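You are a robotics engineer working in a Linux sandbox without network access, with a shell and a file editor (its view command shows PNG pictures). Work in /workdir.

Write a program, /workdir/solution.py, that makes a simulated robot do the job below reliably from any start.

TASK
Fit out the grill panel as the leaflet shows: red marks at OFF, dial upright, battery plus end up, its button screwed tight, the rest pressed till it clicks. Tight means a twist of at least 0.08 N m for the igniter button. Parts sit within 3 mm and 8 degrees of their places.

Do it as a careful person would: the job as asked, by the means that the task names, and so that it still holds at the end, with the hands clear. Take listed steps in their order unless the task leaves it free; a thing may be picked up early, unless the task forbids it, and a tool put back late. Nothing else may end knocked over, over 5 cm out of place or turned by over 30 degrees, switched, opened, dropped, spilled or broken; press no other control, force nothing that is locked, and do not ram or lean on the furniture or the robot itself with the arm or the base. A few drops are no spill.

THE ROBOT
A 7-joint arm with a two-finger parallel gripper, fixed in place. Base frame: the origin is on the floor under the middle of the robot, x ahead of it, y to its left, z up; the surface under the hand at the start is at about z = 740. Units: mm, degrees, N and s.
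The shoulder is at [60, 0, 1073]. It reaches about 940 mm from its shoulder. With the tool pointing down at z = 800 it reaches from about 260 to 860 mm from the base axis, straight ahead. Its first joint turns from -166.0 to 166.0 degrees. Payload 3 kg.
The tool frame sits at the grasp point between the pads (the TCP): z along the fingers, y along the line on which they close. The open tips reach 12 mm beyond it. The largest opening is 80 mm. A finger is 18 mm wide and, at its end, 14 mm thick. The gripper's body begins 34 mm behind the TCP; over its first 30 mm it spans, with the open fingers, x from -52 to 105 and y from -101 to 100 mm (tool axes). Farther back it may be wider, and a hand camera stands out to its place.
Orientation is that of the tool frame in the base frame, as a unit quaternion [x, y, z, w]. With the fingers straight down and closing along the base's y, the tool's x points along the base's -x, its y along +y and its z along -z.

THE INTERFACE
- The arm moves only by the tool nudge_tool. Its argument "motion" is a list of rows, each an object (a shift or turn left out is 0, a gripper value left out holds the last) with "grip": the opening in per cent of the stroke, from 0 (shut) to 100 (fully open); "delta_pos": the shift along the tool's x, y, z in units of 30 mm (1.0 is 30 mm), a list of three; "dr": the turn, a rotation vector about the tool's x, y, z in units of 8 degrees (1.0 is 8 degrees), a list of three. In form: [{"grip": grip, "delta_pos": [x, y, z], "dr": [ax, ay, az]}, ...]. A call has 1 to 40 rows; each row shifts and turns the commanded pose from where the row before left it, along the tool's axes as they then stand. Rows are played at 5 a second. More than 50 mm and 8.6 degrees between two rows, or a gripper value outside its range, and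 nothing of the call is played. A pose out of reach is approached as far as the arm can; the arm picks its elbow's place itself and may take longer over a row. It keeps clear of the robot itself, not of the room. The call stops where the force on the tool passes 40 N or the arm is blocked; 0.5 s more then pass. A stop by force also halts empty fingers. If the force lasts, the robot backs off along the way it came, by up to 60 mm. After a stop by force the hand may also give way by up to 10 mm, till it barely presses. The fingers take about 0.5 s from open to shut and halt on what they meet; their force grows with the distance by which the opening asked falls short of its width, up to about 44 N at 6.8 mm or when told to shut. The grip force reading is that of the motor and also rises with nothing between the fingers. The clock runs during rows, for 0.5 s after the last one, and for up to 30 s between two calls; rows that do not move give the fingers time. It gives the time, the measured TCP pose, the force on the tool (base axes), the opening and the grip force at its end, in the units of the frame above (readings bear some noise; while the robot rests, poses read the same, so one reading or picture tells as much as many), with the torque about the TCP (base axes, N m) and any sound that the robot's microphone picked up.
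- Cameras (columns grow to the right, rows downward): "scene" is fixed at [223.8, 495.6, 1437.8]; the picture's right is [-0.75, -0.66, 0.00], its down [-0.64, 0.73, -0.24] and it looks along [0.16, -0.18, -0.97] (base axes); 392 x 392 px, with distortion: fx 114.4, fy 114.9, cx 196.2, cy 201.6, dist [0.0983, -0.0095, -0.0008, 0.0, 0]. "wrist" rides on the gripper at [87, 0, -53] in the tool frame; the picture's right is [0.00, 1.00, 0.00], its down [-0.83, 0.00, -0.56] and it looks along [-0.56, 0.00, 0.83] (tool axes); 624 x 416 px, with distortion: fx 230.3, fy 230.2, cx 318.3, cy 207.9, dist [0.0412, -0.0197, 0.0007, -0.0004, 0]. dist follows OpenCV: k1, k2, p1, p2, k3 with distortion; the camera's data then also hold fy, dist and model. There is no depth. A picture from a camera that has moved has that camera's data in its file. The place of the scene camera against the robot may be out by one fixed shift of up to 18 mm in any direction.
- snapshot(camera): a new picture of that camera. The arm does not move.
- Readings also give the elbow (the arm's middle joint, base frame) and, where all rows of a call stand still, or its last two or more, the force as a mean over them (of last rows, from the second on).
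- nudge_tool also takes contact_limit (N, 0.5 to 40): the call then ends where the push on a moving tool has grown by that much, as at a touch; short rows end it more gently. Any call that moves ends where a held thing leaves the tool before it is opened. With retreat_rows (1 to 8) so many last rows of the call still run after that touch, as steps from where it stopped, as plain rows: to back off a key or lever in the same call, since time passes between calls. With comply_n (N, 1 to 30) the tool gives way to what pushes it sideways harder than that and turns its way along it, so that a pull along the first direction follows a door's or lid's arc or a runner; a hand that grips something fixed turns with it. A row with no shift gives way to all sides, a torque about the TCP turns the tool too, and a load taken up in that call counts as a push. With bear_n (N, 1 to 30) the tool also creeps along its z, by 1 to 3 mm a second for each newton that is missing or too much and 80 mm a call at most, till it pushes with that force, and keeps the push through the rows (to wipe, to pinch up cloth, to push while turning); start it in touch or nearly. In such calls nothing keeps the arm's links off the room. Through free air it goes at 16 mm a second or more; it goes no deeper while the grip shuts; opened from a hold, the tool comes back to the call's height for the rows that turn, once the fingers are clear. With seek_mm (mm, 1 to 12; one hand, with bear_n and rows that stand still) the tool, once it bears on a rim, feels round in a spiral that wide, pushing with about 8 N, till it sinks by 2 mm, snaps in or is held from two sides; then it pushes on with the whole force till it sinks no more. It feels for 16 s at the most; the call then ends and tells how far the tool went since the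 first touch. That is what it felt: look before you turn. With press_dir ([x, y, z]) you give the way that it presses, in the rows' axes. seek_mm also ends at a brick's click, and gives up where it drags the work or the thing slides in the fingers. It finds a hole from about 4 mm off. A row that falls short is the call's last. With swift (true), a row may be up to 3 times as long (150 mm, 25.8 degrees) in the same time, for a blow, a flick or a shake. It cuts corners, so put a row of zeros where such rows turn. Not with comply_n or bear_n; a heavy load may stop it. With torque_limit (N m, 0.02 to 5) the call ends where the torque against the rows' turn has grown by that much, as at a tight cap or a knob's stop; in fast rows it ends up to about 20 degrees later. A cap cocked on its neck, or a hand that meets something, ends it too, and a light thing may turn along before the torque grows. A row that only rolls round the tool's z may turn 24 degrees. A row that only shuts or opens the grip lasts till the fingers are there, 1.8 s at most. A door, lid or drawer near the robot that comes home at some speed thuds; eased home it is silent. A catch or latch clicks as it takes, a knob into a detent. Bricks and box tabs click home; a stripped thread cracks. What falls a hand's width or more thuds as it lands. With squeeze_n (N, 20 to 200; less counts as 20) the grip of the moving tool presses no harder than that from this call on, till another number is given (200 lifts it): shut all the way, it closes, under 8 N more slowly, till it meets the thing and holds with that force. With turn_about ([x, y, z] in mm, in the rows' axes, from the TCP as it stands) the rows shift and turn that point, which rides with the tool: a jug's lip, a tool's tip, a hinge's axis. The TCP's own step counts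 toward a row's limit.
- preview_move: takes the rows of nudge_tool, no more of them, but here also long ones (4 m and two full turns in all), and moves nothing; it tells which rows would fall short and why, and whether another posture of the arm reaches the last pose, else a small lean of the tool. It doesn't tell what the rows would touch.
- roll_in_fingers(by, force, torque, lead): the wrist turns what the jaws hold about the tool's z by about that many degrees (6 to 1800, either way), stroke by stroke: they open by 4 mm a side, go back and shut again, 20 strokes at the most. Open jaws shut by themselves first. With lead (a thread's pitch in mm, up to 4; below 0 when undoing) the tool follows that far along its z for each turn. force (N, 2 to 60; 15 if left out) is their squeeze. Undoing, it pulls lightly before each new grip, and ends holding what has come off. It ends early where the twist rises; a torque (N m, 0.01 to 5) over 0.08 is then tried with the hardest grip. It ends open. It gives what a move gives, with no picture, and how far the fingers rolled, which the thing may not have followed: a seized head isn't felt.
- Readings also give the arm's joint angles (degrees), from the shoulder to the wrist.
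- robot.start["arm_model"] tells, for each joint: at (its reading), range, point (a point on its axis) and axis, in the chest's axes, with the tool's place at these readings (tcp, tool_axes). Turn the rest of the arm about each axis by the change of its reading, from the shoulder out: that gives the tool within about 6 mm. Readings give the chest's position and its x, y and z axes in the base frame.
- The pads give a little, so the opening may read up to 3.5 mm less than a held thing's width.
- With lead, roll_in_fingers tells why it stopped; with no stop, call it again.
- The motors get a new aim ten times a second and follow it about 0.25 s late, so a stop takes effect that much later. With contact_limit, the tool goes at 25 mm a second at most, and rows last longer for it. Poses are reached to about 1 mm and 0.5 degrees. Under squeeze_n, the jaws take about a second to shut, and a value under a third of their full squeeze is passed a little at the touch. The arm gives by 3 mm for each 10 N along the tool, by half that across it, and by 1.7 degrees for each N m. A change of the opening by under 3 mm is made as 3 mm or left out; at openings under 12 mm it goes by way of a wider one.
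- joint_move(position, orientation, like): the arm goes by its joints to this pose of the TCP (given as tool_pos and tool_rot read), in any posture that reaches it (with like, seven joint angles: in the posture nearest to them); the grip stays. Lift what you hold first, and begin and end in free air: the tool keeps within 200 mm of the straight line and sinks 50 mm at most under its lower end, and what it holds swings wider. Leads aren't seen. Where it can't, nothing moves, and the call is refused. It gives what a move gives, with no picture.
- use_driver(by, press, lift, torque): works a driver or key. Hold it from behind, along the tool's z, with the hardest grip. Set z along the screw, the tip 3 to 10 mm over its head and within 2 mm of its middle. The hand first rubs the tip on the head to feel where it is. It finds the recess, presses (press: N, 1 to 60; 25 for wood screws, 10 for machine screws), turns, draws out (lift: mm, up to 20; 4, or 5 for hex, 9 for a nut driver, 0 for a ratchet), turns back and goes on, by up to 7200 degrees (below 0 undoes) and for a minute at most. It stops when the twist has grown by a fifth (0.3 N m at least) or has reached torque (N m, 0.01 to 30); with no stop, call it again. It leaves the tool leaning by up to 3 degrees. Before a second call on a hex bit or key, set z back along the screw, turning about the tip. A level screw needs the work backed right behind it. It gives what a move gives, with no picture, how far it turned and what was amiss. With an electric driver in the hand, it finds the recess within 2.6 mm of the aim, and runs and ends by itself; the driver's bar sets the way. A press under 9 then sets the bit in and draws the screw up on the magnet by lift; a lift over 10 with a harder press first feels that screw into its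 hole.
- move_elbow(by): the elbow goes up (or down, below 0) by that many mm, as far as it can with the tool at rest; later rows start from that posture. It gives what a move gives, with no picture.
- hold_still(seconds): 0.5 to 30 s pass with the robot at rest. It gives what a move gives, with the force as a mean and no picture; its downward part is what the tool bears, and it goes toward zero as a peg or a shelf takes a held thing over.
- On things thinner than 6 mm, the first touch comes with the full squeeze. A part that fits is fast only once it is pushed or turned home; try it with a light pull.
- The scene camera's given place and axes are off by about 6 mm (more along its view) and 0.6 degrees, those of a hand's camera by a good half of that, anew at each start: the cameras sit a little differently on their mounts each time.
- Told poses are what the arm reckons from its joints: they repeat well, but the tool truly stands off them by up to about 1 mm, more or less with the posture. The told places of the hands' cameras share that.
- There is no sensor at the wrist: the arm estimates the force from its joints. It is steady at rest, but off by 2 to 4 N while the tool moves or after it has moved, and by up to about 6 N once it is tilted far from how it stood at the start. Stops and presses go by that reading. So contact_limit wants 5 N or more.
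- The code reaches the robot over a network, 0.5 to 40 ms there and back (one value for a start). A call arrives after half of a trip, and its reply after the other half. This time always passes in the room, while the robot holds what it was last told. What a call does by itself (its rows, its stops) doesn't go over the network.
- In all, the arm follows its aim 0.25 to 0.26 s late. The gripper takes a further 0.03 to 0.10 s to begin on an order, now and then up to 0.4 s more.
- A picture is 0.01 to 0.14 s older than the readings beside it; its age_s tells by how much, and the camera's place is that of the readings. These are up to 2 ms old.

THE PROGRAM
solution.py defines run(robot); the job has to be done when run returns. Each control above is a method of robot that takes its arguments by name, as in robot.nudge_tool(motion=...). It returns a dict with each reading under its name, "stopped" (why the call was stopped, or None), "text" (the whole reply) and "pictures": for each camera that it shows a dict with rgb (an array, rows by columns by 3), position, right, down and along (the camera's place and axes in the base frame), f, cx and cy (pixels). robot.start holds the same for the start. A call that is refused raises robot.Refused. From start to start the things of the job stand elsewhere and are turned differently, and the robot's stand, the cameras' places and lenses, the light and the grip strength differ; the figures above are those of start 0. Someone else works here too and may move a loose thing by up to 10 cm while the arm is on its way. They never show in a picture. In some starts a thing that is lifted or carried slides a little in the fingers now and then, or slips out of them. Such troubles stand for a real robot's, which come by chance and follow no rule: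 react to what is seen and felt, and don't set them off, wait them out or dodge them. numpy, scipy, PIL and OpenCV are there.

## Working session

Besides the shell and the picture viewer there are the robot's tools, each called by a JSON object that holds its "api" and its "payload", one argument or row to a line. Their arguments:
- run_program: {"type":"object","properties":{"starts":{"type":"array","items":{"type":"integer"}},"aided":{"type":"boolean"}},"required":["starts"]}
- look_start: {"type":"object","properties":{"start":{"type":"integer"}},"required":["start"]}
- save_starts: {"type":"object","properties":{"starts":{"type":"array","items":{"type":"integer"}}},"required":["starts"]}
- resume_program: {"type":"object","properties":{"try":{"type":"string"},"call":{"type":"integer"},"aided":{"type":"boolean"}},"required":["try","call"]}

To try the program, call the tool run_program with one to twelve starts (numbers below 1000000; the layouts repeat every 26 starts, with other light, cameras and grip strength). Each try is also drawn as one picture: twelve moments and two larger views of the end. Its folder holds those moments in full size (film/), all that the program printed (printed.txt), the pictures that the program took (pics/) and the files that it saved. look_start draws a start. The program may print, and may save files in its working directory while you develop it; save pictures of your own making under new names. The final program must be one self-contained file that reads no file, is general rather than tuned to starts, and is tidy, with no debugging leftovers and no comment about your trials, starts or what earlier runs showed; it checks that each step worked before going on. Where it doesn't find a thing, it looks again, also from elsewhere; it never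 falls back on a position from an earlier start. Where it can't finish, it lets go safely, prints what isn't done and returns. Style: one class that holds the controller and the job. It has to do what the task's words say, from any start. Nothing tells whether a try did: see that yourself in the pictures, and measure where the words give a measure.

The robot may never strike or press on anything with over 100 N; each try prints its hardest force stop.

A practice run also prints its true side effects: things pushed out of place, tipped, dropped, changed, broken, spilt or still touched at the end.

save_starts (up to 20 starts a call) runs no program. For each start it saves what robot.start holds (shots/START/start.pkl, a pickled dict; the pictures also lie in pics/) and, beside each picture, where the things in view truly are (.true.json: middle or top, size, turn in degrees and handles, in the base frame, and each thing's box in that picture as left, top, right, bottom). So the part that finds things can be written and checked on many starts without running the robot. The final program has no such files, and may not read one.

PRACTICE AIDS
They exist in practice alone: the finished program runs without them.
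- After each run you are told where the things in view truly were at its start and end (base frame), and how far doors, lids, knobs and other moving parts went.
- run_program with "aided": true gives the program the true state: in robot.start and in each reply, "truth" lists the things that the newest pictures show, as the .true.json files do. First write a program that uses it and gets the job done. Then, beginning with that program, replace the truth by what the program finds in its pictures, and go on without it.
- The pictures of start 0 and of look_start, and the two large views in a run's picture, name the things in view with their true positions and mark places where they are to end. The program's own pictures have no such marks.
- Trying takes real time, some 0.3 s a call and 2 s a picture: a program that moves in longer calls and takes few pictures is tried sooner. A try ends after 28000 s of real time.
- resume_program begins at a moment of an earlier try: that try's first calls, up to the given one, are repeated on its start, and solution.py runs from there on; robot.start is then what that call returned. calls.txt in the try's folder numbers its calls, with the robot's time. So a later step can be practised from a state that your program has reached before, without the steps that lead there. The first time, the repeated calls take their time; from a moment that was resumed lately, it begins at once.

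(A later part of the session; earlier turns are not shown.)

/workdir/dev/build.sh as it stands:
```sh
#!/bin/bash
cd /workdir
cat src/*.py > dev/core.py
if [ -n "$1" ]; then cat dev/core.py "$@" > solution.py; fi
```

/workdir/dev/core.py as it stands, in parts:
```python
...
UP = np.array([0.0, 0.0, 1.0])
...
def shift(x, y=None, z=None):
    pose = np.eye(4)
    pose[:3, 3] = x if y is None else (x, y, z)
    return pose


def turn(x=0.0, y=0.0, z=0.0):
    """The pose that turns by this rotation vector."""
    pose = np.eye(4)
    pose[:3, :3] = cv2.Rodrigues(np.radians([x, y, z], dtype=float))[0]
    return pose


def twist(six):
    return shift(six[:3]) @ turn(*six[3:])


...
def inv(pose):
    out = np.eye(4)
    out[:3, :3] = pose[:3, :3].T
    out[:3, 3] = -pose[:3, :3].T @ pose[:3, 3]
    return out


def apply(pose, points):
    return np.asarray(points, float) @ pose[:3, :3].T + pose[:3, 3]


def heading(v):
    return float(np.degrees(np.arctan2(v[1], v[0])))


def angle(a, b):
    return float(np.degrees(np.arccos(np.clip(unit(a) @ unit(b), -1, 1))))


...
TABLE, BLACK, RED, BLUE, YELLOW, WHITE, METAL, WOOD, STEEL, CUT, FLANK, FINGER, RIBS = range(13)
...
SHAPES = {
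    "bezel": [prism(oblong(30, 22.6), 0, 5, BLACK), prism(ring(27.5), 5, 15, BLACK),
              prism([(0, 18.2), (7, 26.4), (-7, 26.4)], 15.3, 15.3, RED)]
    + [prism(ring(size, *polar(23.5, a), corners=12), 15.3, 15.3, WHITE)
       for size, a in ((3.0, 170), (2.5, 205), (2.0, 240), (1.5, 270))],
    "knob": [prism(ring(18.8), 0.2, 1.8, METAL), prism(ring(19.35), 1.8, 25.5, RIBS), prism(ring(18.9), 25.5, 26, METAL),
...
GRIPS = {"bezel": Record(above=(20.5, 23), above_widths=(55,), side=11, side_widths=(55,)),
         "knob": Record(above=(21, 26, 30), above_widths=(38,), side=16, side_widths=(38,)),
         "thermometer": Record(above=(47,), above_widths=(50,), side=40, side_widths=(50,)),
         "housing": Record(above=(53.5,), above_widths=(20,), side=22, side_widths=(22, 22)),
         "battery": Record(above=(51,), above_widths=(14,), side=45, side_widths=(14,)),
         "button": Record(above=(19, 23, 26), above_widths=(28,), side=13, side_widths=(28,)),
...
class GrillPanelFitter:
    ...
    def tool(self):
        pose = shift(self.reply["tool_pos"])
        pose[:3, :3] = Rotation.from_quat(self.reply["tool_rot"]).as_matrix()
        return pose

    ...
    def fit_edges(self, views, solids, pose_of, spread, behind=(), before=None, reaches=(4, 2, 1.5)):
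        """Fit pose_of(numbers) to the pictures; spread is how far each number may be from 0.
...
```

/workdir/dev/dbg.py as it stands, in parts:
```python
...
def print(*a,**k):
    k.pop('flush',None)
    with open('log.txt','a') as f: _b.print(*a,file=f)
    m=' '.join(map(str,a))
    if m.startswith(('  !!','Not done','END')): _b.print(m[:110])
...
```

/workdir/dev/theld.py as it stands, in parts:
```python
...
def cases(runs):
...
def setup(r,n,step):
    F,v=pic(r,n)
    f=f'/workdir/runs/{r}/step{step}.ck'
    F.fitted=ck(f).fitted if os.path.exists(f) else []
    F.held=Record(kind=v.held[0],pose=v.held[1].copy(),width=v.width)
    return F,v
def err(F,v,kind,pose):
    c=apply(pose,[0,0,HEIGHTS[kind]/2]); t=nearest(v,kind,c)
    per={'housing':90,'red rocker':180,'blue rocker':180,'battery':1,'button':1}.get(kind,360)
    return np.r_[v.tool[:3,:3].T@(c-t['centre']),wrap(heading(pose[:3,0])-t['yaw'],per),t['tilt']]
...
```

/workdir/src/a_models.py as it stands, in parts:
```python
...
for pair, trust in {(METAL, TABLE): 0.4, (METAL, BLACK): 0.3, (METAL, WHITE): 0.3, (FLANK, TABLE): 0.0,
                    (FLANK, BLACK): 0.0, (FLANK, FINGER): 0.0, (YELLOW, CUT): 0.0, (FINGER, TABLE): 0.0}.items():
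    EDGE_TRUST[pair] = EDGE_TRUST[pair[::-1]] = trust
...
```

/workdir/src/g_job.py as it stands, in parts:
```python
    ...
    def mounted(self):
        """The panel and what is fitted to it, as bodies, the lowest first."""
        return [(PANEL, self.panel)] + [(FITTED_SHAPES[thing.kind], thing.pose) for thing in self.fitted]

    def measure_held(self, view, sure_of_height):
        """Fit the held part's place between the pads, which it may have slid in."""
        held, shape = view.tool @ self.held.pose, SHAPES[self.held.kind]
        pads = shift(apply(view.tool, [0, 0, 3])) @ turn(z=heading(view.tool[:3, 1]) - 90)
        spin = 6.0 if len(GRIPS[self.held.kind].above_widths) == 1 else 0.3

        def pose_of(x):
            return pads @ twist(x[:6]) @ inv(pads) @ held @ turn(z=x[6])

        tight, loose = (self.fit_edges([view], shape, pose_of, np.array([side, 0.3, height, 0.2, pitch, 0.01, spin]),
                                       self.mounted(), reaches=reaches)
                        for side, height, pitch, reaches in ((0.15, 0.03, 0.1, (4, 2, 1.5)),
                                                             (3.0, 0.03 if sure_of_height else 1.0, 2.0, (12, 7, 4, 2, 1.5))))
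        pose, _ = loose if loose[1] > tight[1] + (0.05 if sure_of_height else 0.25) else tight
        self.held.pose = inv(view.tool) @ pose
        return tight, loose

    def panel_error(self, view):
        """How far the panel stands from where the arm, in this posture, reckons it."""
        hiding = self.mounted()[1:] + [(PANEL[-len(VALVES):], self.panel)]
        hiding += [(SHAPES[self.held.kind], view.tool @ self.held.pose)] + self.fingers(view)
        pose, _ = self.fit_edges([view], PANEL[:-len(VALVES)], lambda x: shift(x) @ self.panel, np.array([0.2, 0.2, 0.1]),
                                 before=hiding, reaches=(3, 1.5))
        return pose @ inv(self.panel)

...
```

View /tmp/a.png

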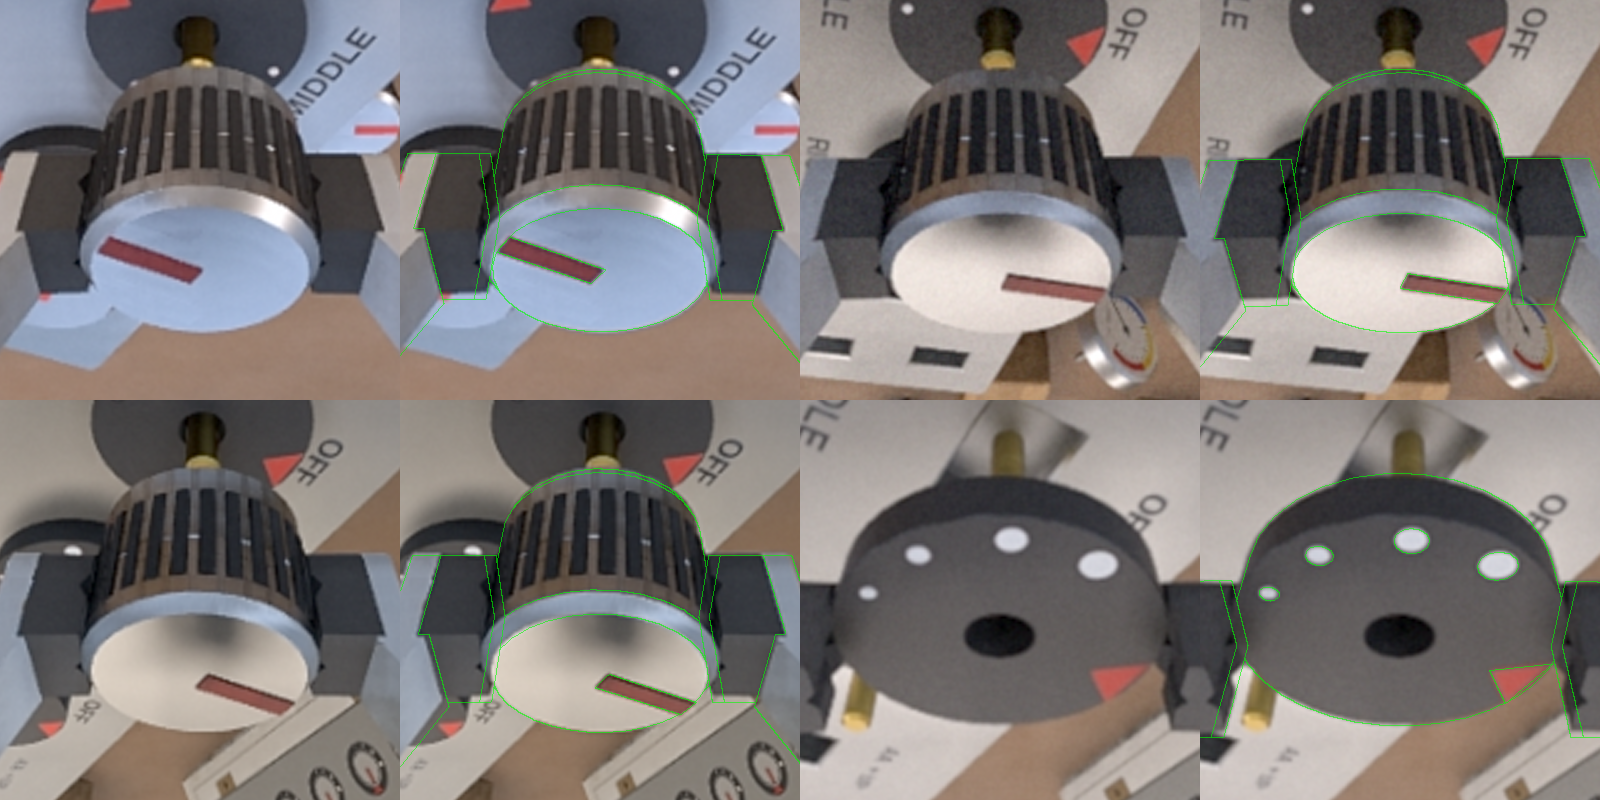

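```bash
cd /workdir && cp -r src /tmp/src_030 && python3 - <<'E'
import re
p='src/a_models.py'; s=open(p).read()
s=s.replace("(FLANK, BLACK): 0.0, (FLANK, FINGER): 0.0, (YELLOW, CUT): 0.0, (FINGER, TABLE): 0.0}.items():",
"(FLANK, BLACK): 0.0, (FLANK, FINGER): 0.0, (YELLOW, CUT): 0.0, (FINGER, TABLE): 0.0,\n                    (RIBS, METAL): 0.3, (RIBS, BLACK): 0.3, (RIBS, FLANK): 0.0}.items():")
open(p,'w').write(s)
p='src/g_job.py'; s=open(p).read()
a=s.index("    def measure_held"); b=s.index("    def panel_error")
s=s[:a]+'''    def measure_held(self, view):
        """Fit the held part's place between the pads, down which it may have slid."""
        held, shape = view.tool @ self.held.pose, SHAPES[self.held.kind]
        pads = shift(apply(view.tool, [0, 0, 3])) @ turn(z=heading(view.tool[:3, 1]) - 90)
        spin = 4.0 if len(GRIPS[self.held.kind].above_widths) == 1 else 0.3

        def fitted(start, side, height, reaches):
            return self.fit_edges([view], shape, lambda x: pads @ twist(x[:6]) @ inv(pads) @ start @ turn(z=x[6]),
                                  np.array([side, 0.3, height, 0.2, 1.0, 0.01, spin]), self.mounted(), reaches=reaches)

        pose, share = fitted(held, 0.3, 0.15, (4, 2, 1.5))
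        downs = [-UP] + [down for down in [view.tool[:3, :3] @ self.held.down] if angle(down, -UP) > 15]
        slides = [fitted(shift(down * slide) @ held, 0.3 if len(downs) == 1 else 1.5, 1.5, (7, 4, 2, 1.5))
                  for down in downs for slide in (2, 6, 10) if share < 0.85]
        for other, found in slides:
            if found > share + 0.08 * (pose is not None):
                pose, share = other, found
        self.held.pose = inv(view.tool) @ pose
        return share

'''+s[b:]
open(p,'w').write(s)
E
cat > /tmp/t.py <<'E'
import sys; sys.path.insert(0,'/workdir/dev')
from theld import *
def measure(self,view):
    held, shape = view.tool @ self.held.pose, SHAPES[self.held.kind]
    pads = shift(apply(view.tool, [0, 0, 3])) @ turn(z=heading(view.tool[:3, 1]) - 90)
    spin = 4.0 if len(GRIPS[self.held.kind].above_widths) == 1 else 0.3
    def fitted(start, side, height, reaches):
        return self.fit_edges([view], shape, lambda x: pads @ twist(x[:6]) @ inv(pads) @ start @ turn(z=x[6]),
                              np.array([side, 0.3, height, 0.2, 1.0, 0.01, spin]), self.mounted(), reaches=reaches)
    R=[fitted(held, 0.3, 0.15, (4, 2, 1.5))]
    R+=[fitted(shift(0,0,-d)@held,0.3,1.5,(7,4,2,1.5)) for d in (2,6,10)]
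    best=max(R,key=lambda r:r[1])
    R.append(fitted(best[0],2,1.5,(7,4,2,1.5)))
    return R
rng=np.random.default_rng(int(sys.argv[1]))
for i,(r,n,step,first) in enumerate(cases(['030_start53','030_start56','030_start70','030_start73'])):
    if not first or i%2!=int(sys.argv[1]): continue
    F,v=setup(r,n,step); k=F.held.kind; p0=F.held.pose
    for pert in (0,1):
        d=rng.uniform(2,11); P=shift(0,0,d)@shift(v.tool[:3,3])@turn(*(v.tool[:3,1]*rng.normal()*2))@shift(-v.tool[:3,3]) if pert else np.eye(4)
        F.held.pose=inv(v.tool)@P@v.tool@p0@turn(z=pert*rng.uniform(-8,8)*('rocker' not in k))
        e0=err(F,v,k,v.tool@F.held.pose)
        R=measure(F,v)
        print(k[:6].ljust(6),r[-2:],n,e0[[0,2,3]].round(0),' | '.join('%.2f %s'%(s,err(F,v,k,p)[[0,2,3]].round(1)) for p,s in R))
E
dev/build.sh; (OMP_NUM_THREADS=1 python3 /tmp/t.py 0 > /tmp/o0 & OMP_NUM_THREADS=1 python3 /tmp/t.py 1 > /tmp/o1; wait); cat /tmp/o0 /tmp/o1 | sed 's/  */ /g; s/\[ /[/g; s/\. / /g; s/\.\]/]/g' | sort -k1,1 -s
```

```text
batter 70 111 [-0 -0 -0] 0.75 [-0.7 -0.2 -0.4] | 0.75 [-0.5 -0.5 0.5] | 0.50 [-1.5 5.4 -0.2] | 0.43 [-1.3 8.3 -0.4] | 0.78 [-1.1 0.1 0.2]
batter 70 111 [-1 -9 -0] 0.43 [-1.1 -9.3 -0.1] | 0.53 [-1.1 -5.6 -0.2] | 0.79 [-0.6 -0.5 -0.2] | 0.79 [-0.6 -0.5 -0 ] | 0.78 [-0.8 -0.2 0.2]
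batter 73 99 [-0 -2 -0] 0.56 [-0.1 -1.5 0.2] | 0.67 [-0.7 -0.4 -0.1] | 0.65 [-0.8 -0.2 0.5] | 0.40 [-1.1 8.6 -0.3] | 0.69 [-1.7 0.6 0.5]
batter 73 99 [0 -12 0] 0.35 [-0 -12 -0.4] | 0.38 [-0.1 -10.6 -0.1] | 0.49 [0.4 -3.2 -0.2] | 0.68 [-0.4 -0.6 0.1] | 0.68 [-1.5 0.5 0 ]
batter 53 154 [1 -0 -0] 0.77 [0.6 -0 -0.2] | 0.77 [0.7 -0.2 -0.2] | 0.40 [0.7 8.3 -0.4] | 0.43 [0.4 8.7 -0.3] | 0.76 [0.5 0.1 0.1]
batter 53 154 [0 -9 -0] 0.44 [0.7 -8.8 0.4] | 0.48 [0.7 -5.4 0.1] | 0.76 [0.8 -0.3 -0.2] | 0.76 [0.7 -0.1 -0.1] | 0.73 [0.6 -0 -0.2]
bezel 53 15 [-0 -0 -0] 0.78 [-0 0 -0.3] | 0.82 [-0.5 0.4 -0.4] | 0.84 [-0.6 0.4 -0.4] | 0.08 [0 7.3 -0.3] | 0.84 [-0.7 0.5 -0.4]
bezel 53 15 [-0 -3 5] 0.40 [0.9 -2.4 2.8] | 0.82 [-0.4 0.3 -0.3] | 0.83 [-0.5 0.4 -0.3] | 0.11 [0 3.6 0.8] | 0.85 [-0.7 0.5 -0.4]
bezel 53 25 [-0 -0 -0] 0.79 [-0.6 -0.3 -0.5] | 0.82 [-0.8 -0.1 -0.4] | 0.49 [-0.7 -0 -1.2] | 0.08 [0.2 12.6 -0.1] | 0.84 [-1.2 0.2 -0.3]
bezel 53 25 [-1 -9 7] 0.18 [-1.1 -9.1 2.9] | 0.26 [-0.8 -8.7 3.8] | 0.83 [-0.9 -0.1 -0.4] | 0.82 [-0.9 -0.1 -0.4] | 0.84 [-1.2 0.2 -0.3]
bezel 56 22 [-0 -5 8] 0.21 [1.2 -4.2 4.2] | 0.80 [-0.5 -0.2 0.7] | 0.79 [-0.5 -0.2 0.7] | 0.81 [-0.6 -0.1 0.6] | 0.80 [-0.7 -0 0.6]
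bezel 56 22 [-1 -15 10] 0.09 [-0.7 -15.4 12.8] | 0.10 [-0.6 -15.5 14.8] | 0.12 [-0.4 -9.7 16.3] | 0.69 [-0.3 -0.5 1.3] | 0.79 [-0.6 -0.1 0.6]
bezel 70 20 [-0 -1 0] 0.80 [-0 -0.6 -0.1] | 0.83 [-0.6 -0.2 -0.1] | 0.35 [-0.4 -0.3 -0.4] | 0.14 [-0 9.9 -1.3] | 0.90 [-1.1 0.1 -0.1]
bezel 70 20 [0 -8 -2] 0.17 [-0.2 -8.4 0.6] | 0.39 [0.3 -2.2 -2.8] | 0.84 [-0.4 -0.3 -0.1] | 0.82 [-0.5 -0.3 -0.1] | 0.89 [-1.1 0.1 -0.1]
bezel 73 20 [-0 -0 -0] 0.80 [-0.6 -0.5 -0 ] | 0.80 [-0.6 -0.5 -0 ] | 0.54 [-0.4 -0.5 -0.4] | 0.07 [0.4 12.2 2.5] | 0.84 [-1.5 0 0 ]
bezel 73 20 [-0 -6 -0] 0.07 [-0.3 -6.4 -1.8] | 0.80 [-0.6 -0.5 -0 ] | 0.80 [-0.6 -0.5 -0 ] | 0.79 [-0.6 -0.5 -0 ] | 0.84 [-1.4 0 0 ]
bezel 53 20 [1 -6 0] 0.13 [1 -6 -3.1] | 0.90 [0.9 -0.7 -0.5] | 0.91 [0.8 -0.5 -0.4] | 0.91 [0.7 -0.4 -0.3] | 0.89 [0.7 -0.5 -0.4]
bezel 53 20 [0 -9 -3] 0.11 [0.2 -9.4 -4.6] | 0.49 [1.1 -2.6 -1.3] | 0.89 [0.7 -0.4 -0.3] | 0.88 [0.7 -0.4 -0.2] | 0.90 [0.7 -0.4 -0.4]
bezel 56 17 [0 0 0] 0.91 [-0.2 0 -0.3] | 0.91 [0 -0.1 -0.3] | 0.80 [0.1 -0.2 -0.5] | 0.08 [0.3 10.5 0.6] | 0.90 [-0.1 -0.1 -0.4]
bezel 56 17 [0 -10 -0] 0.21 [0.2 -9.6 2 ] | 0.25 [0 -8.2 4.2] | 0.91 [0.1 -0.2 -0.4] | 0.92 [0 -0.2 -0.3] | 0.90 [-0.1 -0.1 -0.4]
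bezel 56 30 [0 -1 -0] 0.87 [0 -0.5 -0.2] | 0.88 [-0.2 -0.3 -0.2] | 0.89 [-0.3 -0.2 -0.3] | 0.10 [0.2 8.2 -7 ] | 0.83 [-0.6 -0.1 -0.2]
bezel 56 30 [-0 -8 5] 0.07 [-0.3 -8.4 3.8] | 0.44 [0.2 -2.5 0.6] | 0.87 [-0.3 -0.2 -0.2] | 0.88 [-0.3 -0.2 -0.2] | 0.83 [-0.6 -0.1 -0.2]
bezel 70 15 [0 0 -0] 0.90 [-0.1 0 0.2] | 0.91 [-0 -0 0.3] | 0.18 [0.4 5.9 -4.1] | 0.16 [0.5 10.6 0.3] | 0.86 [-0.4 0.3 0.2]
bezel 70 15 [0 -10 1] 0.18 [-0.1 -10 3.9] | 0.18 [0 -10.2 4.2] | 0.47 [0.4 -1.1 2.3] | 0.89 [-0.1 0.1 0.3] | 0.86 [-0.4 0.3 0.2]
bezel 70 25 [-0 -1 -0] 0.82 [-0.3 -0.5 0.3] | 0.81 [-0.4 -0.5 0.3] | 0.16 [-0.3 4.7 -0.9] | 0.13 [-0.1 9.3 -2.3] | 0.82 [-0.4 -0.5 0.3]
bezel 70 25 [-1 -11 6] 0.17 [-1 -10.8 8.9] | 0.17 [-1.1 -9.5 10.8] | 0.35 [-0.1 -2.9 6.4] | 0.82 [-0.6 -0.3 0.2] | 0.82 [-0.4 -0.5 0.2]
bezel 73 15 [0 -1 -1] 0.90 [-0 -0.7 0 ] | 0.89 [-0.1 -0.7 -0.1] | 0.12 [0.1 3.8 1.1] | 0.13 [0.2 9.7 1.4] | 0.88 [-0.3 -0.6 -0.1]
bezel 73 15 [-0 -11 -0] 0.11 [-0.3 -11 2.6] | 0.10 [-0.4 -9.4 -2.1] | 0.34 [0.3 -1.8 -6.1] | 0.89 [-0.3 -0.5 -0.1] | 0.88 [-0.3 -0.5 -0.1]
bezel 73 28 [0 -1 0] 0.93 [0.1 -1.1 0 ] | 0.91 [0.1 -1.2 0.1] | 0.91 [0 -1 -0.2] | 0.11 [0.5 10.1 5.2] | 0.92 [0 -1.1 -0 ]
bezel 73 28 [0 -5 0] 0.45 [1.7 -4.4 -4.7] | 0.90 [0.2 -1.3 0.1] | 0.91 [0.1 -1.2 0 ] | 0.92 [0 -1 -0.1] | 0.92 [0 -1.1 -0 ]
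blue r 53 203 [-0 1 -0] 0.86 [-0.2 0.7 -0.1] | 0.86 [-0.3 0.8 -0.2] | 0.29 [0.5 7.7 -0.1] | 0.27 [0.1 8.6 -0.1] | 0.85 [0 0.6 -0.2]
blue r 53 203 [-0 -7 -0] 0.32 [-0.2 -7.4 -0.2] | 0.78 [-0.2 -0.1 -0.1] | 0.85 [0 0.6 -0.1] | 0.86 [-0.1 0.7 -0.2] | 0.84 [0.3 0.5 -0.2]
blue r 70 196 [-1 -0 -0] 0.82 [-0.5 -0.1 -0.5] | 0.82 [-0.6 0.5 -0.5] | 0.85 [-0.8 0.7 -0.5] | 0.31 [-0.1 7.5 -0.5] | 0.82 [-0.3 0.4 -0.6]
blue r 70 196 [-0 -11 -0] 0.21 [-0.3 -10.8 -0.5] | 0.34 [-0.3 -7.5 -0.5] | 0.65 [-0.3 -0.7 -0.5] | 0.82 [-0.3 0.4 -0.5] | 0.83 [-0.3 0.3 -0.5]
blue r 73 146 [-1 0 -0] 0.81 [-0.5 0.5 -0.1] | 0.86 [-0.9 0.7 -0.1] | 0.33 [-0.6 4.4 -0 ] | 0.32 [-0.5 6.2 -0.1] | 0.93 [-1.2 1 -0.1]
blue r 73 146 [-0 -10 -0] 0.14 [-0.4 -10.4 -0.1] | 0.37 [-0.4 -7.4 -0.1] | 0.81 [-0.6 0.6 -0.1] | 0.84 [-0.7 0.7 -0.1] | 0.93 [-1.2 1 -0.1]
button 53 159 [1 1 -0] 0.87 [-0 -0 -0.2] | 0.80 [1.1 -0.8 -0.4] | 0.18 [1.3 3.6 -0.1] | 0.07 [1.4 8.8 -0.4] | 0.84 [-0.3 0 0.1]
button 53 159 [2 -6 -0] 0.22 [1.9 -6.2 -0.2] | 0.21 [1.5 -5.5 0.2] | 0.75 [1.3 -0.9 -0.2] | 0.77 [1.1 -0.8 -0.4] | 0.83 [-0.3 0 -0.3]
button 70 136 [1 -0 -0] 0.94 [0.5 -0.5 -0.4] | 0.91 [1 -0.8 -0 ] | 0.11 [1.3 3.7 -0.1] | 0.24 [1.2 8.2 0.4] | 0.98 [0.1 -0.3 0.4]
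button 70 136 [1 -3 0] 0.69 [2.3 -2.7 -0.3] | 0.90 [0.9 -0.8 -0.4] | 0.89 [1 -0.8 -0.3] | 0.15 [1.2 4.1 -0.3] | 0.97 [0.1 -0.3 -0 ]
button 73 127 [2 1 -0] 0.94 [0.6 -0 -0 ] | 0.86 [1.9 -0.9 -0 ] | 0.21 [2.2 3.4 -0.4] | 0.18 [2.2 8.4 -0.4] | 0.93 [0.3 0 -0.4]
button 73 127 [3 -2 0] 0.58 [2.8 -1.3 -0.2] | 0.80 [2.3 -1 -0.1] | 0.15 [2.6 2.4 -0.1] | 0.15 [2.6 7.8 0.4] | 0.94 [0.4 -0 -0.1]
button 70 116 [1 -0 -0] 0.92 [0.6 -0.5 0.1] | 0.90 [0.8 -0.6 0 ] | 0.44 [0.5 -0.2 0.2] | 0.16 [1.1 6.6 -0.2] | 0.93 [0.1 -0.2 0.2]
button 70 116 [1 -4 -0] 0.19 [1.4 -4.2 0.1] | 0.92 [1 -0.7 -0.1] | 0.90 [0.8 -0.6 0.5] | 0.14 [1.2 4.4 0.1] | 0.92 [0.1 -0.2 0.3]
button 70 148 [1 1 -0] 0.98 [-0.1 0.2 0 ] | 0.93 [0.4 -0.2 0 ] | 0.16 [0.7 4.8 -0.4] | 0.12 [0.7 9.6 -0.2] | 0.97 [0.1 -0.1 0.3]
button 70 148 [1 -10 -0] 0.07 [1 -10.1 0.3] | 0.06 [0.9 -7.5 -0.4] | 0.95 [0.5 -0.3 -0.4] | 0.95 [0.5 -0.3 0.1] | 0.98 [0.1 -0.1 0.5]
button 73 104 [1 0 -0] 0.93 [-0.4 -0.3 -0.2] | 0.81 [0.5 -0.9 -0.1] | 0.18 [0.9 3.6 -0.1] | 0.11 [0.8 7.9 -0.4] | 0.94 [-1 -0 -0.5]
button 73 104 [1 -6 -0] 0.24 [1.4 -6.2 0.2] | 0.78 [0.9 -1.1 -0 ] | 0.81 [0.7 -1 -0.4] | 0.75 [0.4 -0.8 0.3] | 0.93 [-0.9 -0.1 0.2]
housin 53 146 [0 -1 -4] 0.99 [0.1 -0.5 0.4] | 0.99 [-0.2 -0.2 0.5] | 0.84 [-1.2 2.7 1.6] | 0.64 [-1.8 4 2.7] | 0.99 [-0.2 -0.2 0.9]
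housin 53 146 [0 -8 2] 0.35 [0.2 -7.9 1 ] | 0.99 [-0.1 -0.3 0.9] | 0.99 [-0.1 -0.2 0.9] | 0.99 [-0.2 -0.1 1 ] | 0.99 [-0.2 -0.1 0.9]
housin 70 99 [1 -0 -9] 0.97 [0.2 -0.1 0 ] | 0.97 [0.2 -0 0.1] | 0.77 [-0.7 2.9 1.8] | 0.35 [0.9 8.4 -4.3] | 0.97 [0.1 0 0.6]
housin 70 99 [1 -6 -10] 0.59 [2.1 -5.8 -4.9] | 0.97 [0.4 -0.2 -0.2] | 0.97 [0.3 -0.1 -0.1] | 0.72 [-0.6 2.8 1.5] | 0.97 [0.1 -0 0.6]
housin 70 106 [1 1 2] 0.99 [0.5 0.5 1.2] | 0.99 [0.5 0.4 1.2] | 0.81 [-0.6 3.3 1.3] | 0.48 [0.5 10 1.4] | 0.99 [0.4 0.5 1 ]
housin 70 106 [-2 -8 1] 0.66 [-0.6 -8 1.8] | 0.70 [-0.5 -4.5 2.1] | 1.00 [0.4 0.5 1 ] | 1.00 [0.4 0.4 1 ] | 0.99 [0.4 0.5 1 ]
housin 73 73 [-1 -0 0] 0.87 [-0.6 -0 -1 ] | 0.84 [-0.8 0.3 -0.9] | 0.74 [-1.8 2.9 -0.9] | 0.63 [-2.1 3.4 -0.9] | 0.83 [-0.7 0.2 -0.8]
housin 73 73 [1 -6 6] 0.49 [0.9 -5.7 10.3] | 0.86 [-0.6 0 0.4] | 0.85 [-0.7 0.1 0.3] | 0.84 [-1 0.7 0.5] | 0.84 [-0.8 0.2 -0.4]
housin 73 80 [1 -1 -7] 0.82 [0.1 -0.8 -0.3] | 0.85 [0.3 -1.2 -0.8] | 0.72 [-0.7 1.7 1.6] | 0.24 [1.3 8.9 -4.5] | 0.85 [-0.4 -0.8 0.4]
housin 73 80 [2 -8 -7] 0.51 [2.4 -8.3 -5.5] | 0.65 [2.1 -6.4 -4.7] | 0.81 [0.5 -1.4 -1.3] | 0.86 [0.3 -1.3 -0.9] | 0.85 [-0.4 -0.7 0.4]
housin 73 87 [1 0 -8] 0.87 [0.2 0.1 -0.7] | 0.89 [0.4 -0.4 -1.1] | 0.78 [-0.6 2.6 0.8] | 0.30 [1 8.1 -3.6] | 0.88 [0 -0.1 -0.3]
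housin 73 87 [2 -10 0] 0.42 [2.1 -10.3 -4.9] | 0.65 [1.9 -4.9 -4.1] | 0.78 [1 -1.5 -1.7] | 0.89 [0.5 -0.4 -0.9] | 0.88 [0 -0.1 -0.2]
housin 73 94 [-0 -4 -0] 0.59 [0.1 -4.4 1.9] | 0.87 [-0.4 -0.5 0.8] | 0.87 [-0.5 -0.4 0.8] | 0.89 [-0.7 -0.1 0.8] | 0.88 [-0.5 -0.4 0.8]
housin 73 94 [-0 -12 -2] 0.47 [-0.3 -12.2 0.3] | 0.62 [-0.1 -5.2 1.4] | 0.87 [-0.4 -0.6 0.8] | 0.88 [-0.5 -0.5 0.8] | 0.88 [-0.5 -0.4 0.8]
knob 53 38 [-1 0 -2] 0.80 [-0.3 0.3 -2 ] | 0.80 [-0.3 0.3 -2.1] | 0.27 [-0.5 4.4 -1.9] | 0.15 [-0.3 8.4 2.7] | 0.81 [0.1 0.1 -1.7]
knob 53 38 [-1 -9 2] 0.15 [-0.3 -9.3 3.1] | 0.15 [-0.7 -7.6 2.2] | 0.33 [-0.4 -1.4 -1.3] | 0.80 [-0.3 0.3 -1.3] | 0.81 [0.1 0.1 -1.4]
knob 56 35 [-1 0 -0] 0.87 [-0.6 0.2 0.1] | 0.80 [-1 0.5 0.1] | 0.81 [-1 0.5 0.3] | 0.33 [-1.2 7.9 -0.5] | 0.85 [-0.6 0.3 0.2]
knob 56 35 [-1 -3 0] 0.26 [-1 -3.2 -1.1] | 0.86 [-0.8 0.4 0.1] | 0.86 [-0.9 0.5 0.2] | 0.25 [-1.3 4.9 -1.1] | 0.84 [-0.6 0.3 0.2]
knob 56 48 [-0 0 -1] 0.89 [-0.4 0.3 0.5] | 0.63 [-0.2 0.3 1.2] | 0.26 [-0.2 4.4 0.3] | 0.31 [-0.2 7.5 -1.3] | 0.89 [-0.3 0.2 0.4]
knob 56 48 [0 -10 -3] 0.15 [0.2 -9.6 -3.2] | 0.21 [0.2 -5.3 -3.6] | 0.88 [0 0.1 0.1] | 0.89 [-0.1 0.1 0.2] | 0.89 [-0.2 0.2 0.4]
knob 70 30 [-1 -0 -0] 0.80 [-0.2 0 -1.1] | 0.43 [-0.6 0.9 -0.4] | 0.28 [-1.1 3.7 -1.6] | 0.28 [-0.4 7.7 -0 ] | 0.78 [-0.1 -0 -0.7]
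knob 70 30 [-0 -8 5] 0.16 [-0 -7.7 4.1] | 0.26 [-0.3 -4.3 9.4] | 0.80 [-0.2 0 -0.7] | 0.79 [-0.4 0.1 -0.8] | 0.79 [-0.1 -0 -0.6]
knob 70 40 [-0 1 -1] 0.77 [-0.4 0.4 -0.9] | 0.44 [-0.2 1 -4.3] | 0.27 [-0.6 3.4 -2.1] | 0.24 [-0.2 11.1 -2.1] | 0.80 [-0.3 0.3 -0.7]
knob 70 40 [0 -9 -4] 0.18 [0.1 -9.2 -4.5] | 0.20 [0.3 -6.5 -4.1] | 0.78 [-0.1 0.2 -1 ] | 0.78 [-0.2 0.3 -1 ] | 0.79 [-0.3 0.3 -0.7]
knob 73 33 [-2 -0 1] 0.79 [-1.3 -0.3 0.4] | 0.79 [-1.3 -0.3 0.4] | 0.25 [-1.7 3.7 1.3] | 0.27 [-1.5 7 1 ] | 0.80 [-1 -0.5 0.2]
knob 73 33 [-2 -11 -0] 0.13 [-1.8 -11.3 -1.1] | 0.19 [-1.7 -6.6 -4 ] | 0.25 [-1.6 -5 -2.5] | 0.79 [-1.4 -0.3 0.5] | 0.80 [-1 -0.5 0.2]
knob 73 43 [-0 0 1] 0.80 [-0.3 -0 0.3] | 0.45 [-0.1 0.3 5.5] | 0.25 [-0.7 3.4 -1 ] | 0.21 [-0.2 7 -4.1] | 0.82 [0 -0.2 0.2]
knob 73 43 [-0 -7 -0] 0.09 [0.2 -6.6 -0.1] | 0.20 [-0.2 -2.2 -0.2] | 0.80 [-0.2 -0.1 0.3] | 0.42 [-0.4 0.8 10.2] | 0.82 [0 -0.2 0.1]
knob 53 33 [-1 -0 -1] 0.79 [-1 -0.1 -1.4] | 0.42 [-1.1 0.5 -7.1] | 0.26 [-1.4 3.6 -0.6] | 0.19 [-1 7.8 1.5] | 0.80 [-0.3 -0.4 -0.9]
knob 53 33 [-1 -6 -9] 0.20 [-0.6 -5.6 -10.5] | 0.27 [-1 -4 -10.1] | 0.79 [-0.9 -0.1 -3.1] | 0.31 [-1.7 2.9 -15.3] | 0.81 [-0.3 -0.4 -1.6]
knob 56 43 [-1 1 -0] 0.74 [-1.3 1.1 0.5] | 0.31 [-1.1 1.2 6.1] | 0.27 [-1.7 5.3 0.7] | 0.25 [-1.3 8.9 -1.7] | 0.83 [-0 0.3 -0.1]
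knob 56 43 [-1 -7 7] 0.09 [-0.9 -6.5 7.1] | 0.23 [-1 -2.5 8 ] | 0.80 [-0.9 0.8 1.1] | 0.33 [-1.1 1 5.9] | 0.83 [0 0.3 0.1]
knob 70 35 [-2 1 -0] 0.75 [-1.5 0.9 -0.3] | 0.77 [-1.3 0.8 -0 ] | 0.27 [-1.9 4.6 -1.6] | 0.33 [-1.6 11.5 2.2] | 0.77 [-0.9 0.5 0.1]
knob 70 35 [-2 -8 5] 0.22 [-1.7 -7.7 7.3] | 0.18 [-1.8 -5.2 1.5] | 0.74 [-1.6 0.8 1.2] | 0.75 [-1.5 0.8 0.7] | 0.77 [-0.9 0.6 0.2]
knob 73 38 [-1 -0 -1] 0.70 [-1.1 -0.2 -2.6] | 0.46 [-1.3 1 -13.5] | 0.26 [-0.8 3.5 -0.3] | 0.27 [-1.2 9.9 -1.6] | 0.75 [-0.9 -0.6 -1.4]
knob 73 38 [-1 -9 -7] 0.21 [-0.4 -9.1 -6.5] | 0.20 [-0.3 -6.6 -6.9] | 0.73 [-0.7 -0.6 -2.1] | 0.48 [-1.3 1.2 -14.8] | 0.72 [-0.7 -0.8 -0.8]
red ro 53 192 [0 1 -0] 0.80 [-0.8 1.2 -0.1] | 0.80 [-0 0.2 -0.1] | 0.47 [0.1 2.4 -0.2] | 0.20 [0.7 12.2 -0.2] | 0.80 [0.1 0.1 -0.1]
red ro 53 192 [1 -2 -0] 0.46 [1.5 -2.1 -0.2] | 0.80 [0.2 0 -0.1] | 0.80 [0 0.3 -0.1] | 0.48 [0.3 2 -0.2] | 0.80 [0.1 0.1 -0.1]
red ro 73 135 [-2 -1 0] 0.80 [-1.6 -0.4 0.1] | 0.79 [-2 0.1 0.1] | 0.78 [-2.2 0.3 0.1] | 0.17 [-1.6 11.9 0.1] | 0.82 [-1.1 -0.9 0.1]
red ro 73 135 [-2 -4 0] 0.25 [-1.4 -4.4 0.1] | 0.80 [-1.8 -0.2 0.1] | 0.79 [-1.9 0.1 0.1] | 0.77 [-2.1 0.3 0.1] | 0.82 [-1.2 -0.9 0.1]
thermo 53 73 [-1 1 1] 0.88 [-1 0.4 0.4] | 0.91 [-0.5 0.1 0.4] | 0.25 [-0.8 3.4 -12.1] | 0.15 [0 11.3 1 ] | 0.91 [-0.2 -0.1 0.4]
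thermo 53 73 [-1 -4 -2] 0.13 [-0.9 -4.2 -4.2] | 0.91 [-0.5 0 0.4] | 0.91 [-0.5 0.1 0.4] | 0.50 [0.1 1.8 -3.7] | 0.91 [-0.2 -0.1 0.4]
thermo 53 80 [4 -6 2] 0.26 [4.4 -5.8 5.1] | 0.80 [2.9 -1.7 1 ] | 0.80 [2.5 -1.5 0.6] | 0.18 [5.1 4.4 0.2] | 0.98 [-0.1 0.2 0.2]
thermo 53 80 [1 -11 -2] 0.29 [1.7 -11 1.6] | 0.19 [1.4 -9.3 -1.3] | 0.70 [2.9 -1.7 -8.4] | 0.81 [2.7 -1.6 0.7] | 0.97 [-0.1 0.2 0.2]
thermo 53 87 [-2 -7 3] 0.26 [-1.4 -7.8 3.5] | 0.17 [-1.2 -6.1 2.9] | 0.92 [0.4 -0.7 0.6] | 0.90 [0.3 -0.6 1.3] | 0.92 [0.1 -0.5 0.6]
thermo 53 87 [-4 -14 10] 0.25 [-3.6 -13.5 11.9] | 0.31 [-3.6 -13.2 13.2] | 0.22 [-2.1 -8.3 7.2] | 0.31 [1.7 -4.3 14 ] | 0.30 [2.1 -4.3 15 ]
thermo 53 100 [-0 -1 -0] 0.91 [-0.5 -0.7 -0.5] | 0.91 [-0.5 -0.7 -0.4] | 0.20 [1.6 3.3 1.1] | 0.12 [2.8 7.3 -3.9] | 0.90 [-0.5 -0.7 -0.4]
thermo 53 100 [-1 -5 7] 0.09 [-0.9 -5 5.7] | 0.91 [-0.4 -0.8 -0.3] | 0.91 [-0.5 -0.7 -0.2] | 0.18 [2.2 3.5 9.3] | 0.91 [-0.5 -0.7 -0.3]
thermo 53 107 [1 -4 1] 0.20 [1.6 -3.6 6.5] | 0.92 [0.6 -0.4 0.6] | 0.95 [0.4 -0.3 0.3] | 0.16 [2.7 6 0.9] | 0.96 [-0.4 0.2 0.5]
thermo 53 107 [-1 -11 3] 0.20 [-1.6 -11 -3.3] | 0.14 [-0.4 -10 -1.4] | 0.34 [1.9 -2 3.3] | 0.92 [0.6 -0.4 0.6] | 0.95 [-0.3 0.2 0.5]
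thermo 53 114 [3 -4 -0] 0.22 [4.8 -4.5 -0.9] | 0.88 [2.3 -0.9 0 ] | 0.90 [2 -0.8 0 ] | 0.15 [5 5.1 0.7] | 0.98 [0.9 -0.1 0.2]
thermo 53 114 [-0 -11 -7] 0.16 [-0.9 -10.7 -5.5] | 0.13 [-0.3 -9.2 -9.2] | 0.21 [1.8 -2.9 -9.5] | 0.89 [2 -0.8 -0.2] | 0.97 [0.9 -0.1 0.2]
thermo 70 52 [-0 0 1] 0.94 [-0.5 0.3 0.3] | 0.94 [-0.5 0.3 0.2] | 0.20 [3.2 5.1 1.3] | 0.12 [3.7 8.8 0.2] | 0.94 [-0.5 0.3 0.2]
thermo 70 52 [-1 -3 -2] 0.16 [-1.4 -3.2 -2.1] | 0.94 [-0.5 0.3 0.2] | 0.93 [-0.6 0.3 0.2] | 0.21 [3 5.1 -4.5] | 0.93 [-0.5 0.3 0.2]
thermo 70 59 [0 -1 0] 0.95 [0.2 -0.3 -0.6] | 0.95 [-0.1 -0.1 -0.6] | 0.22 [2.7 4.3 6.1] | 0.17 [2.8 7.1 -2.9] | 0.94 [-0.1 -0.1 -0.6]
thermo 70 59 [-1 -6 -4] 0.18 [-1.5 -6.4 -0.1] | 0.23 [-0.3 -2.1 4.7] | 0.95 [-0.1 -0.1 -0.8] | 0.22 [-0.3 2.6 -3.9] | 0.94 [-0.1 -0.1 -0.6]
thermo 70 66 [0 -1 -0] 0.90 [-0.2 -0.7 -1 ] | 0.90 [-0.2 -0.7 -1 ] | 0.20 [1.9 4.7 -5.5] | 0.13 [2.6 7.7 2.6] | 0.95 [-0.1 -0.7 -0.4]
thermo 70 66 [-2 -8 4] 0.16 [-2.2 -8.2 9.1] | 0.14 [-1.3 -6.4 4.7] | 0.90 [-0.1 -0.7 -0.9] | 0.90 [-0.2 -0.7 -0.7] | 0.94 [-0.2 -0.7 -0.5]
thermo 70 73 [-0 -1 1] 0.96 [0.1 -0.4 -0.4] | 0.96 [-0.1 -0.3 -0.4] | 0.19 [2.4 3.7 -4.1] | 0.11 [2.8 7.3 -0.2] | 0.97 [0.2 -0.4 -0.2]
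thermo 70 73 [-3 -10 6] 0.18 [-3 -10 3.4] | 0.11 [-2 -7.6 6.2] | 0.22 [-0.2 -2.6 2.2] | 0.96 [-0.1 -0.3 -0.3] | 0.96 [0.2 -0.4 -0.2]
thermo 70 80 [0 -1 1] 0.97 [0 -0.7 0 ] | 0.97 [0.1 -0.8 0 ] | 0.11 [2.2 5.7 -6.6] | 0.17 [1.2 7.7 2.6] | 0.97 [0.1 -0.8 0.1]
thermo 70 80 [-1 -4 -3] 0.12 [-1.4 -4.3 -3.1] | 0.97 [-0 -0.7 -0.2] | 0.97 [-0 -0.7 -0.2] | 0.14 [0.1 3.9 -10.3] | 0.97 [0.1 -0.8 0 ]
thermo 70 87 [-1 0 -0] 0.95 [-0.3 0.1 -0.9] | 0.95 [-0.5 0.2 -0.9] | 0.20 [1.4 5.8 -4 ] | 0.11 [1.8 8.2 6 ] | 0.97 [0.3 -0.3 -0.6]
thermo 70 87 [-2 -4 3] 0.10 [-1.5 -4.1 2.9] | 0.96 [-0.4 0.1 -0.7] | 0.95 [-0.5 0.2 -0.7] | 0.19 [1.4 5.8 -2.8] | 0.96 [0.3 -0.3 -0.6]
thermo 73 61 [0 -1 1] 0.76 [0.1 -0.7 0.1] | 0.78 [-0 -0.6 0.2] | 0.14 [2.5 3.4 1 ] | 0.16 [3.4 7 1.2] | 0.78 [-0.5 -0.3 -0.2]
thermo 73 61 [-2 -5 -5] 0.14 [-2.4 -5 -3.2] | 0.30 [0.3 -2.9 -4.7] | 0.78 [-0.1 -0.5 -0.8] | 0.23 [1.8 1.6 -7.4] | 0.77 [-0.5 -0.3 -0.2]
```

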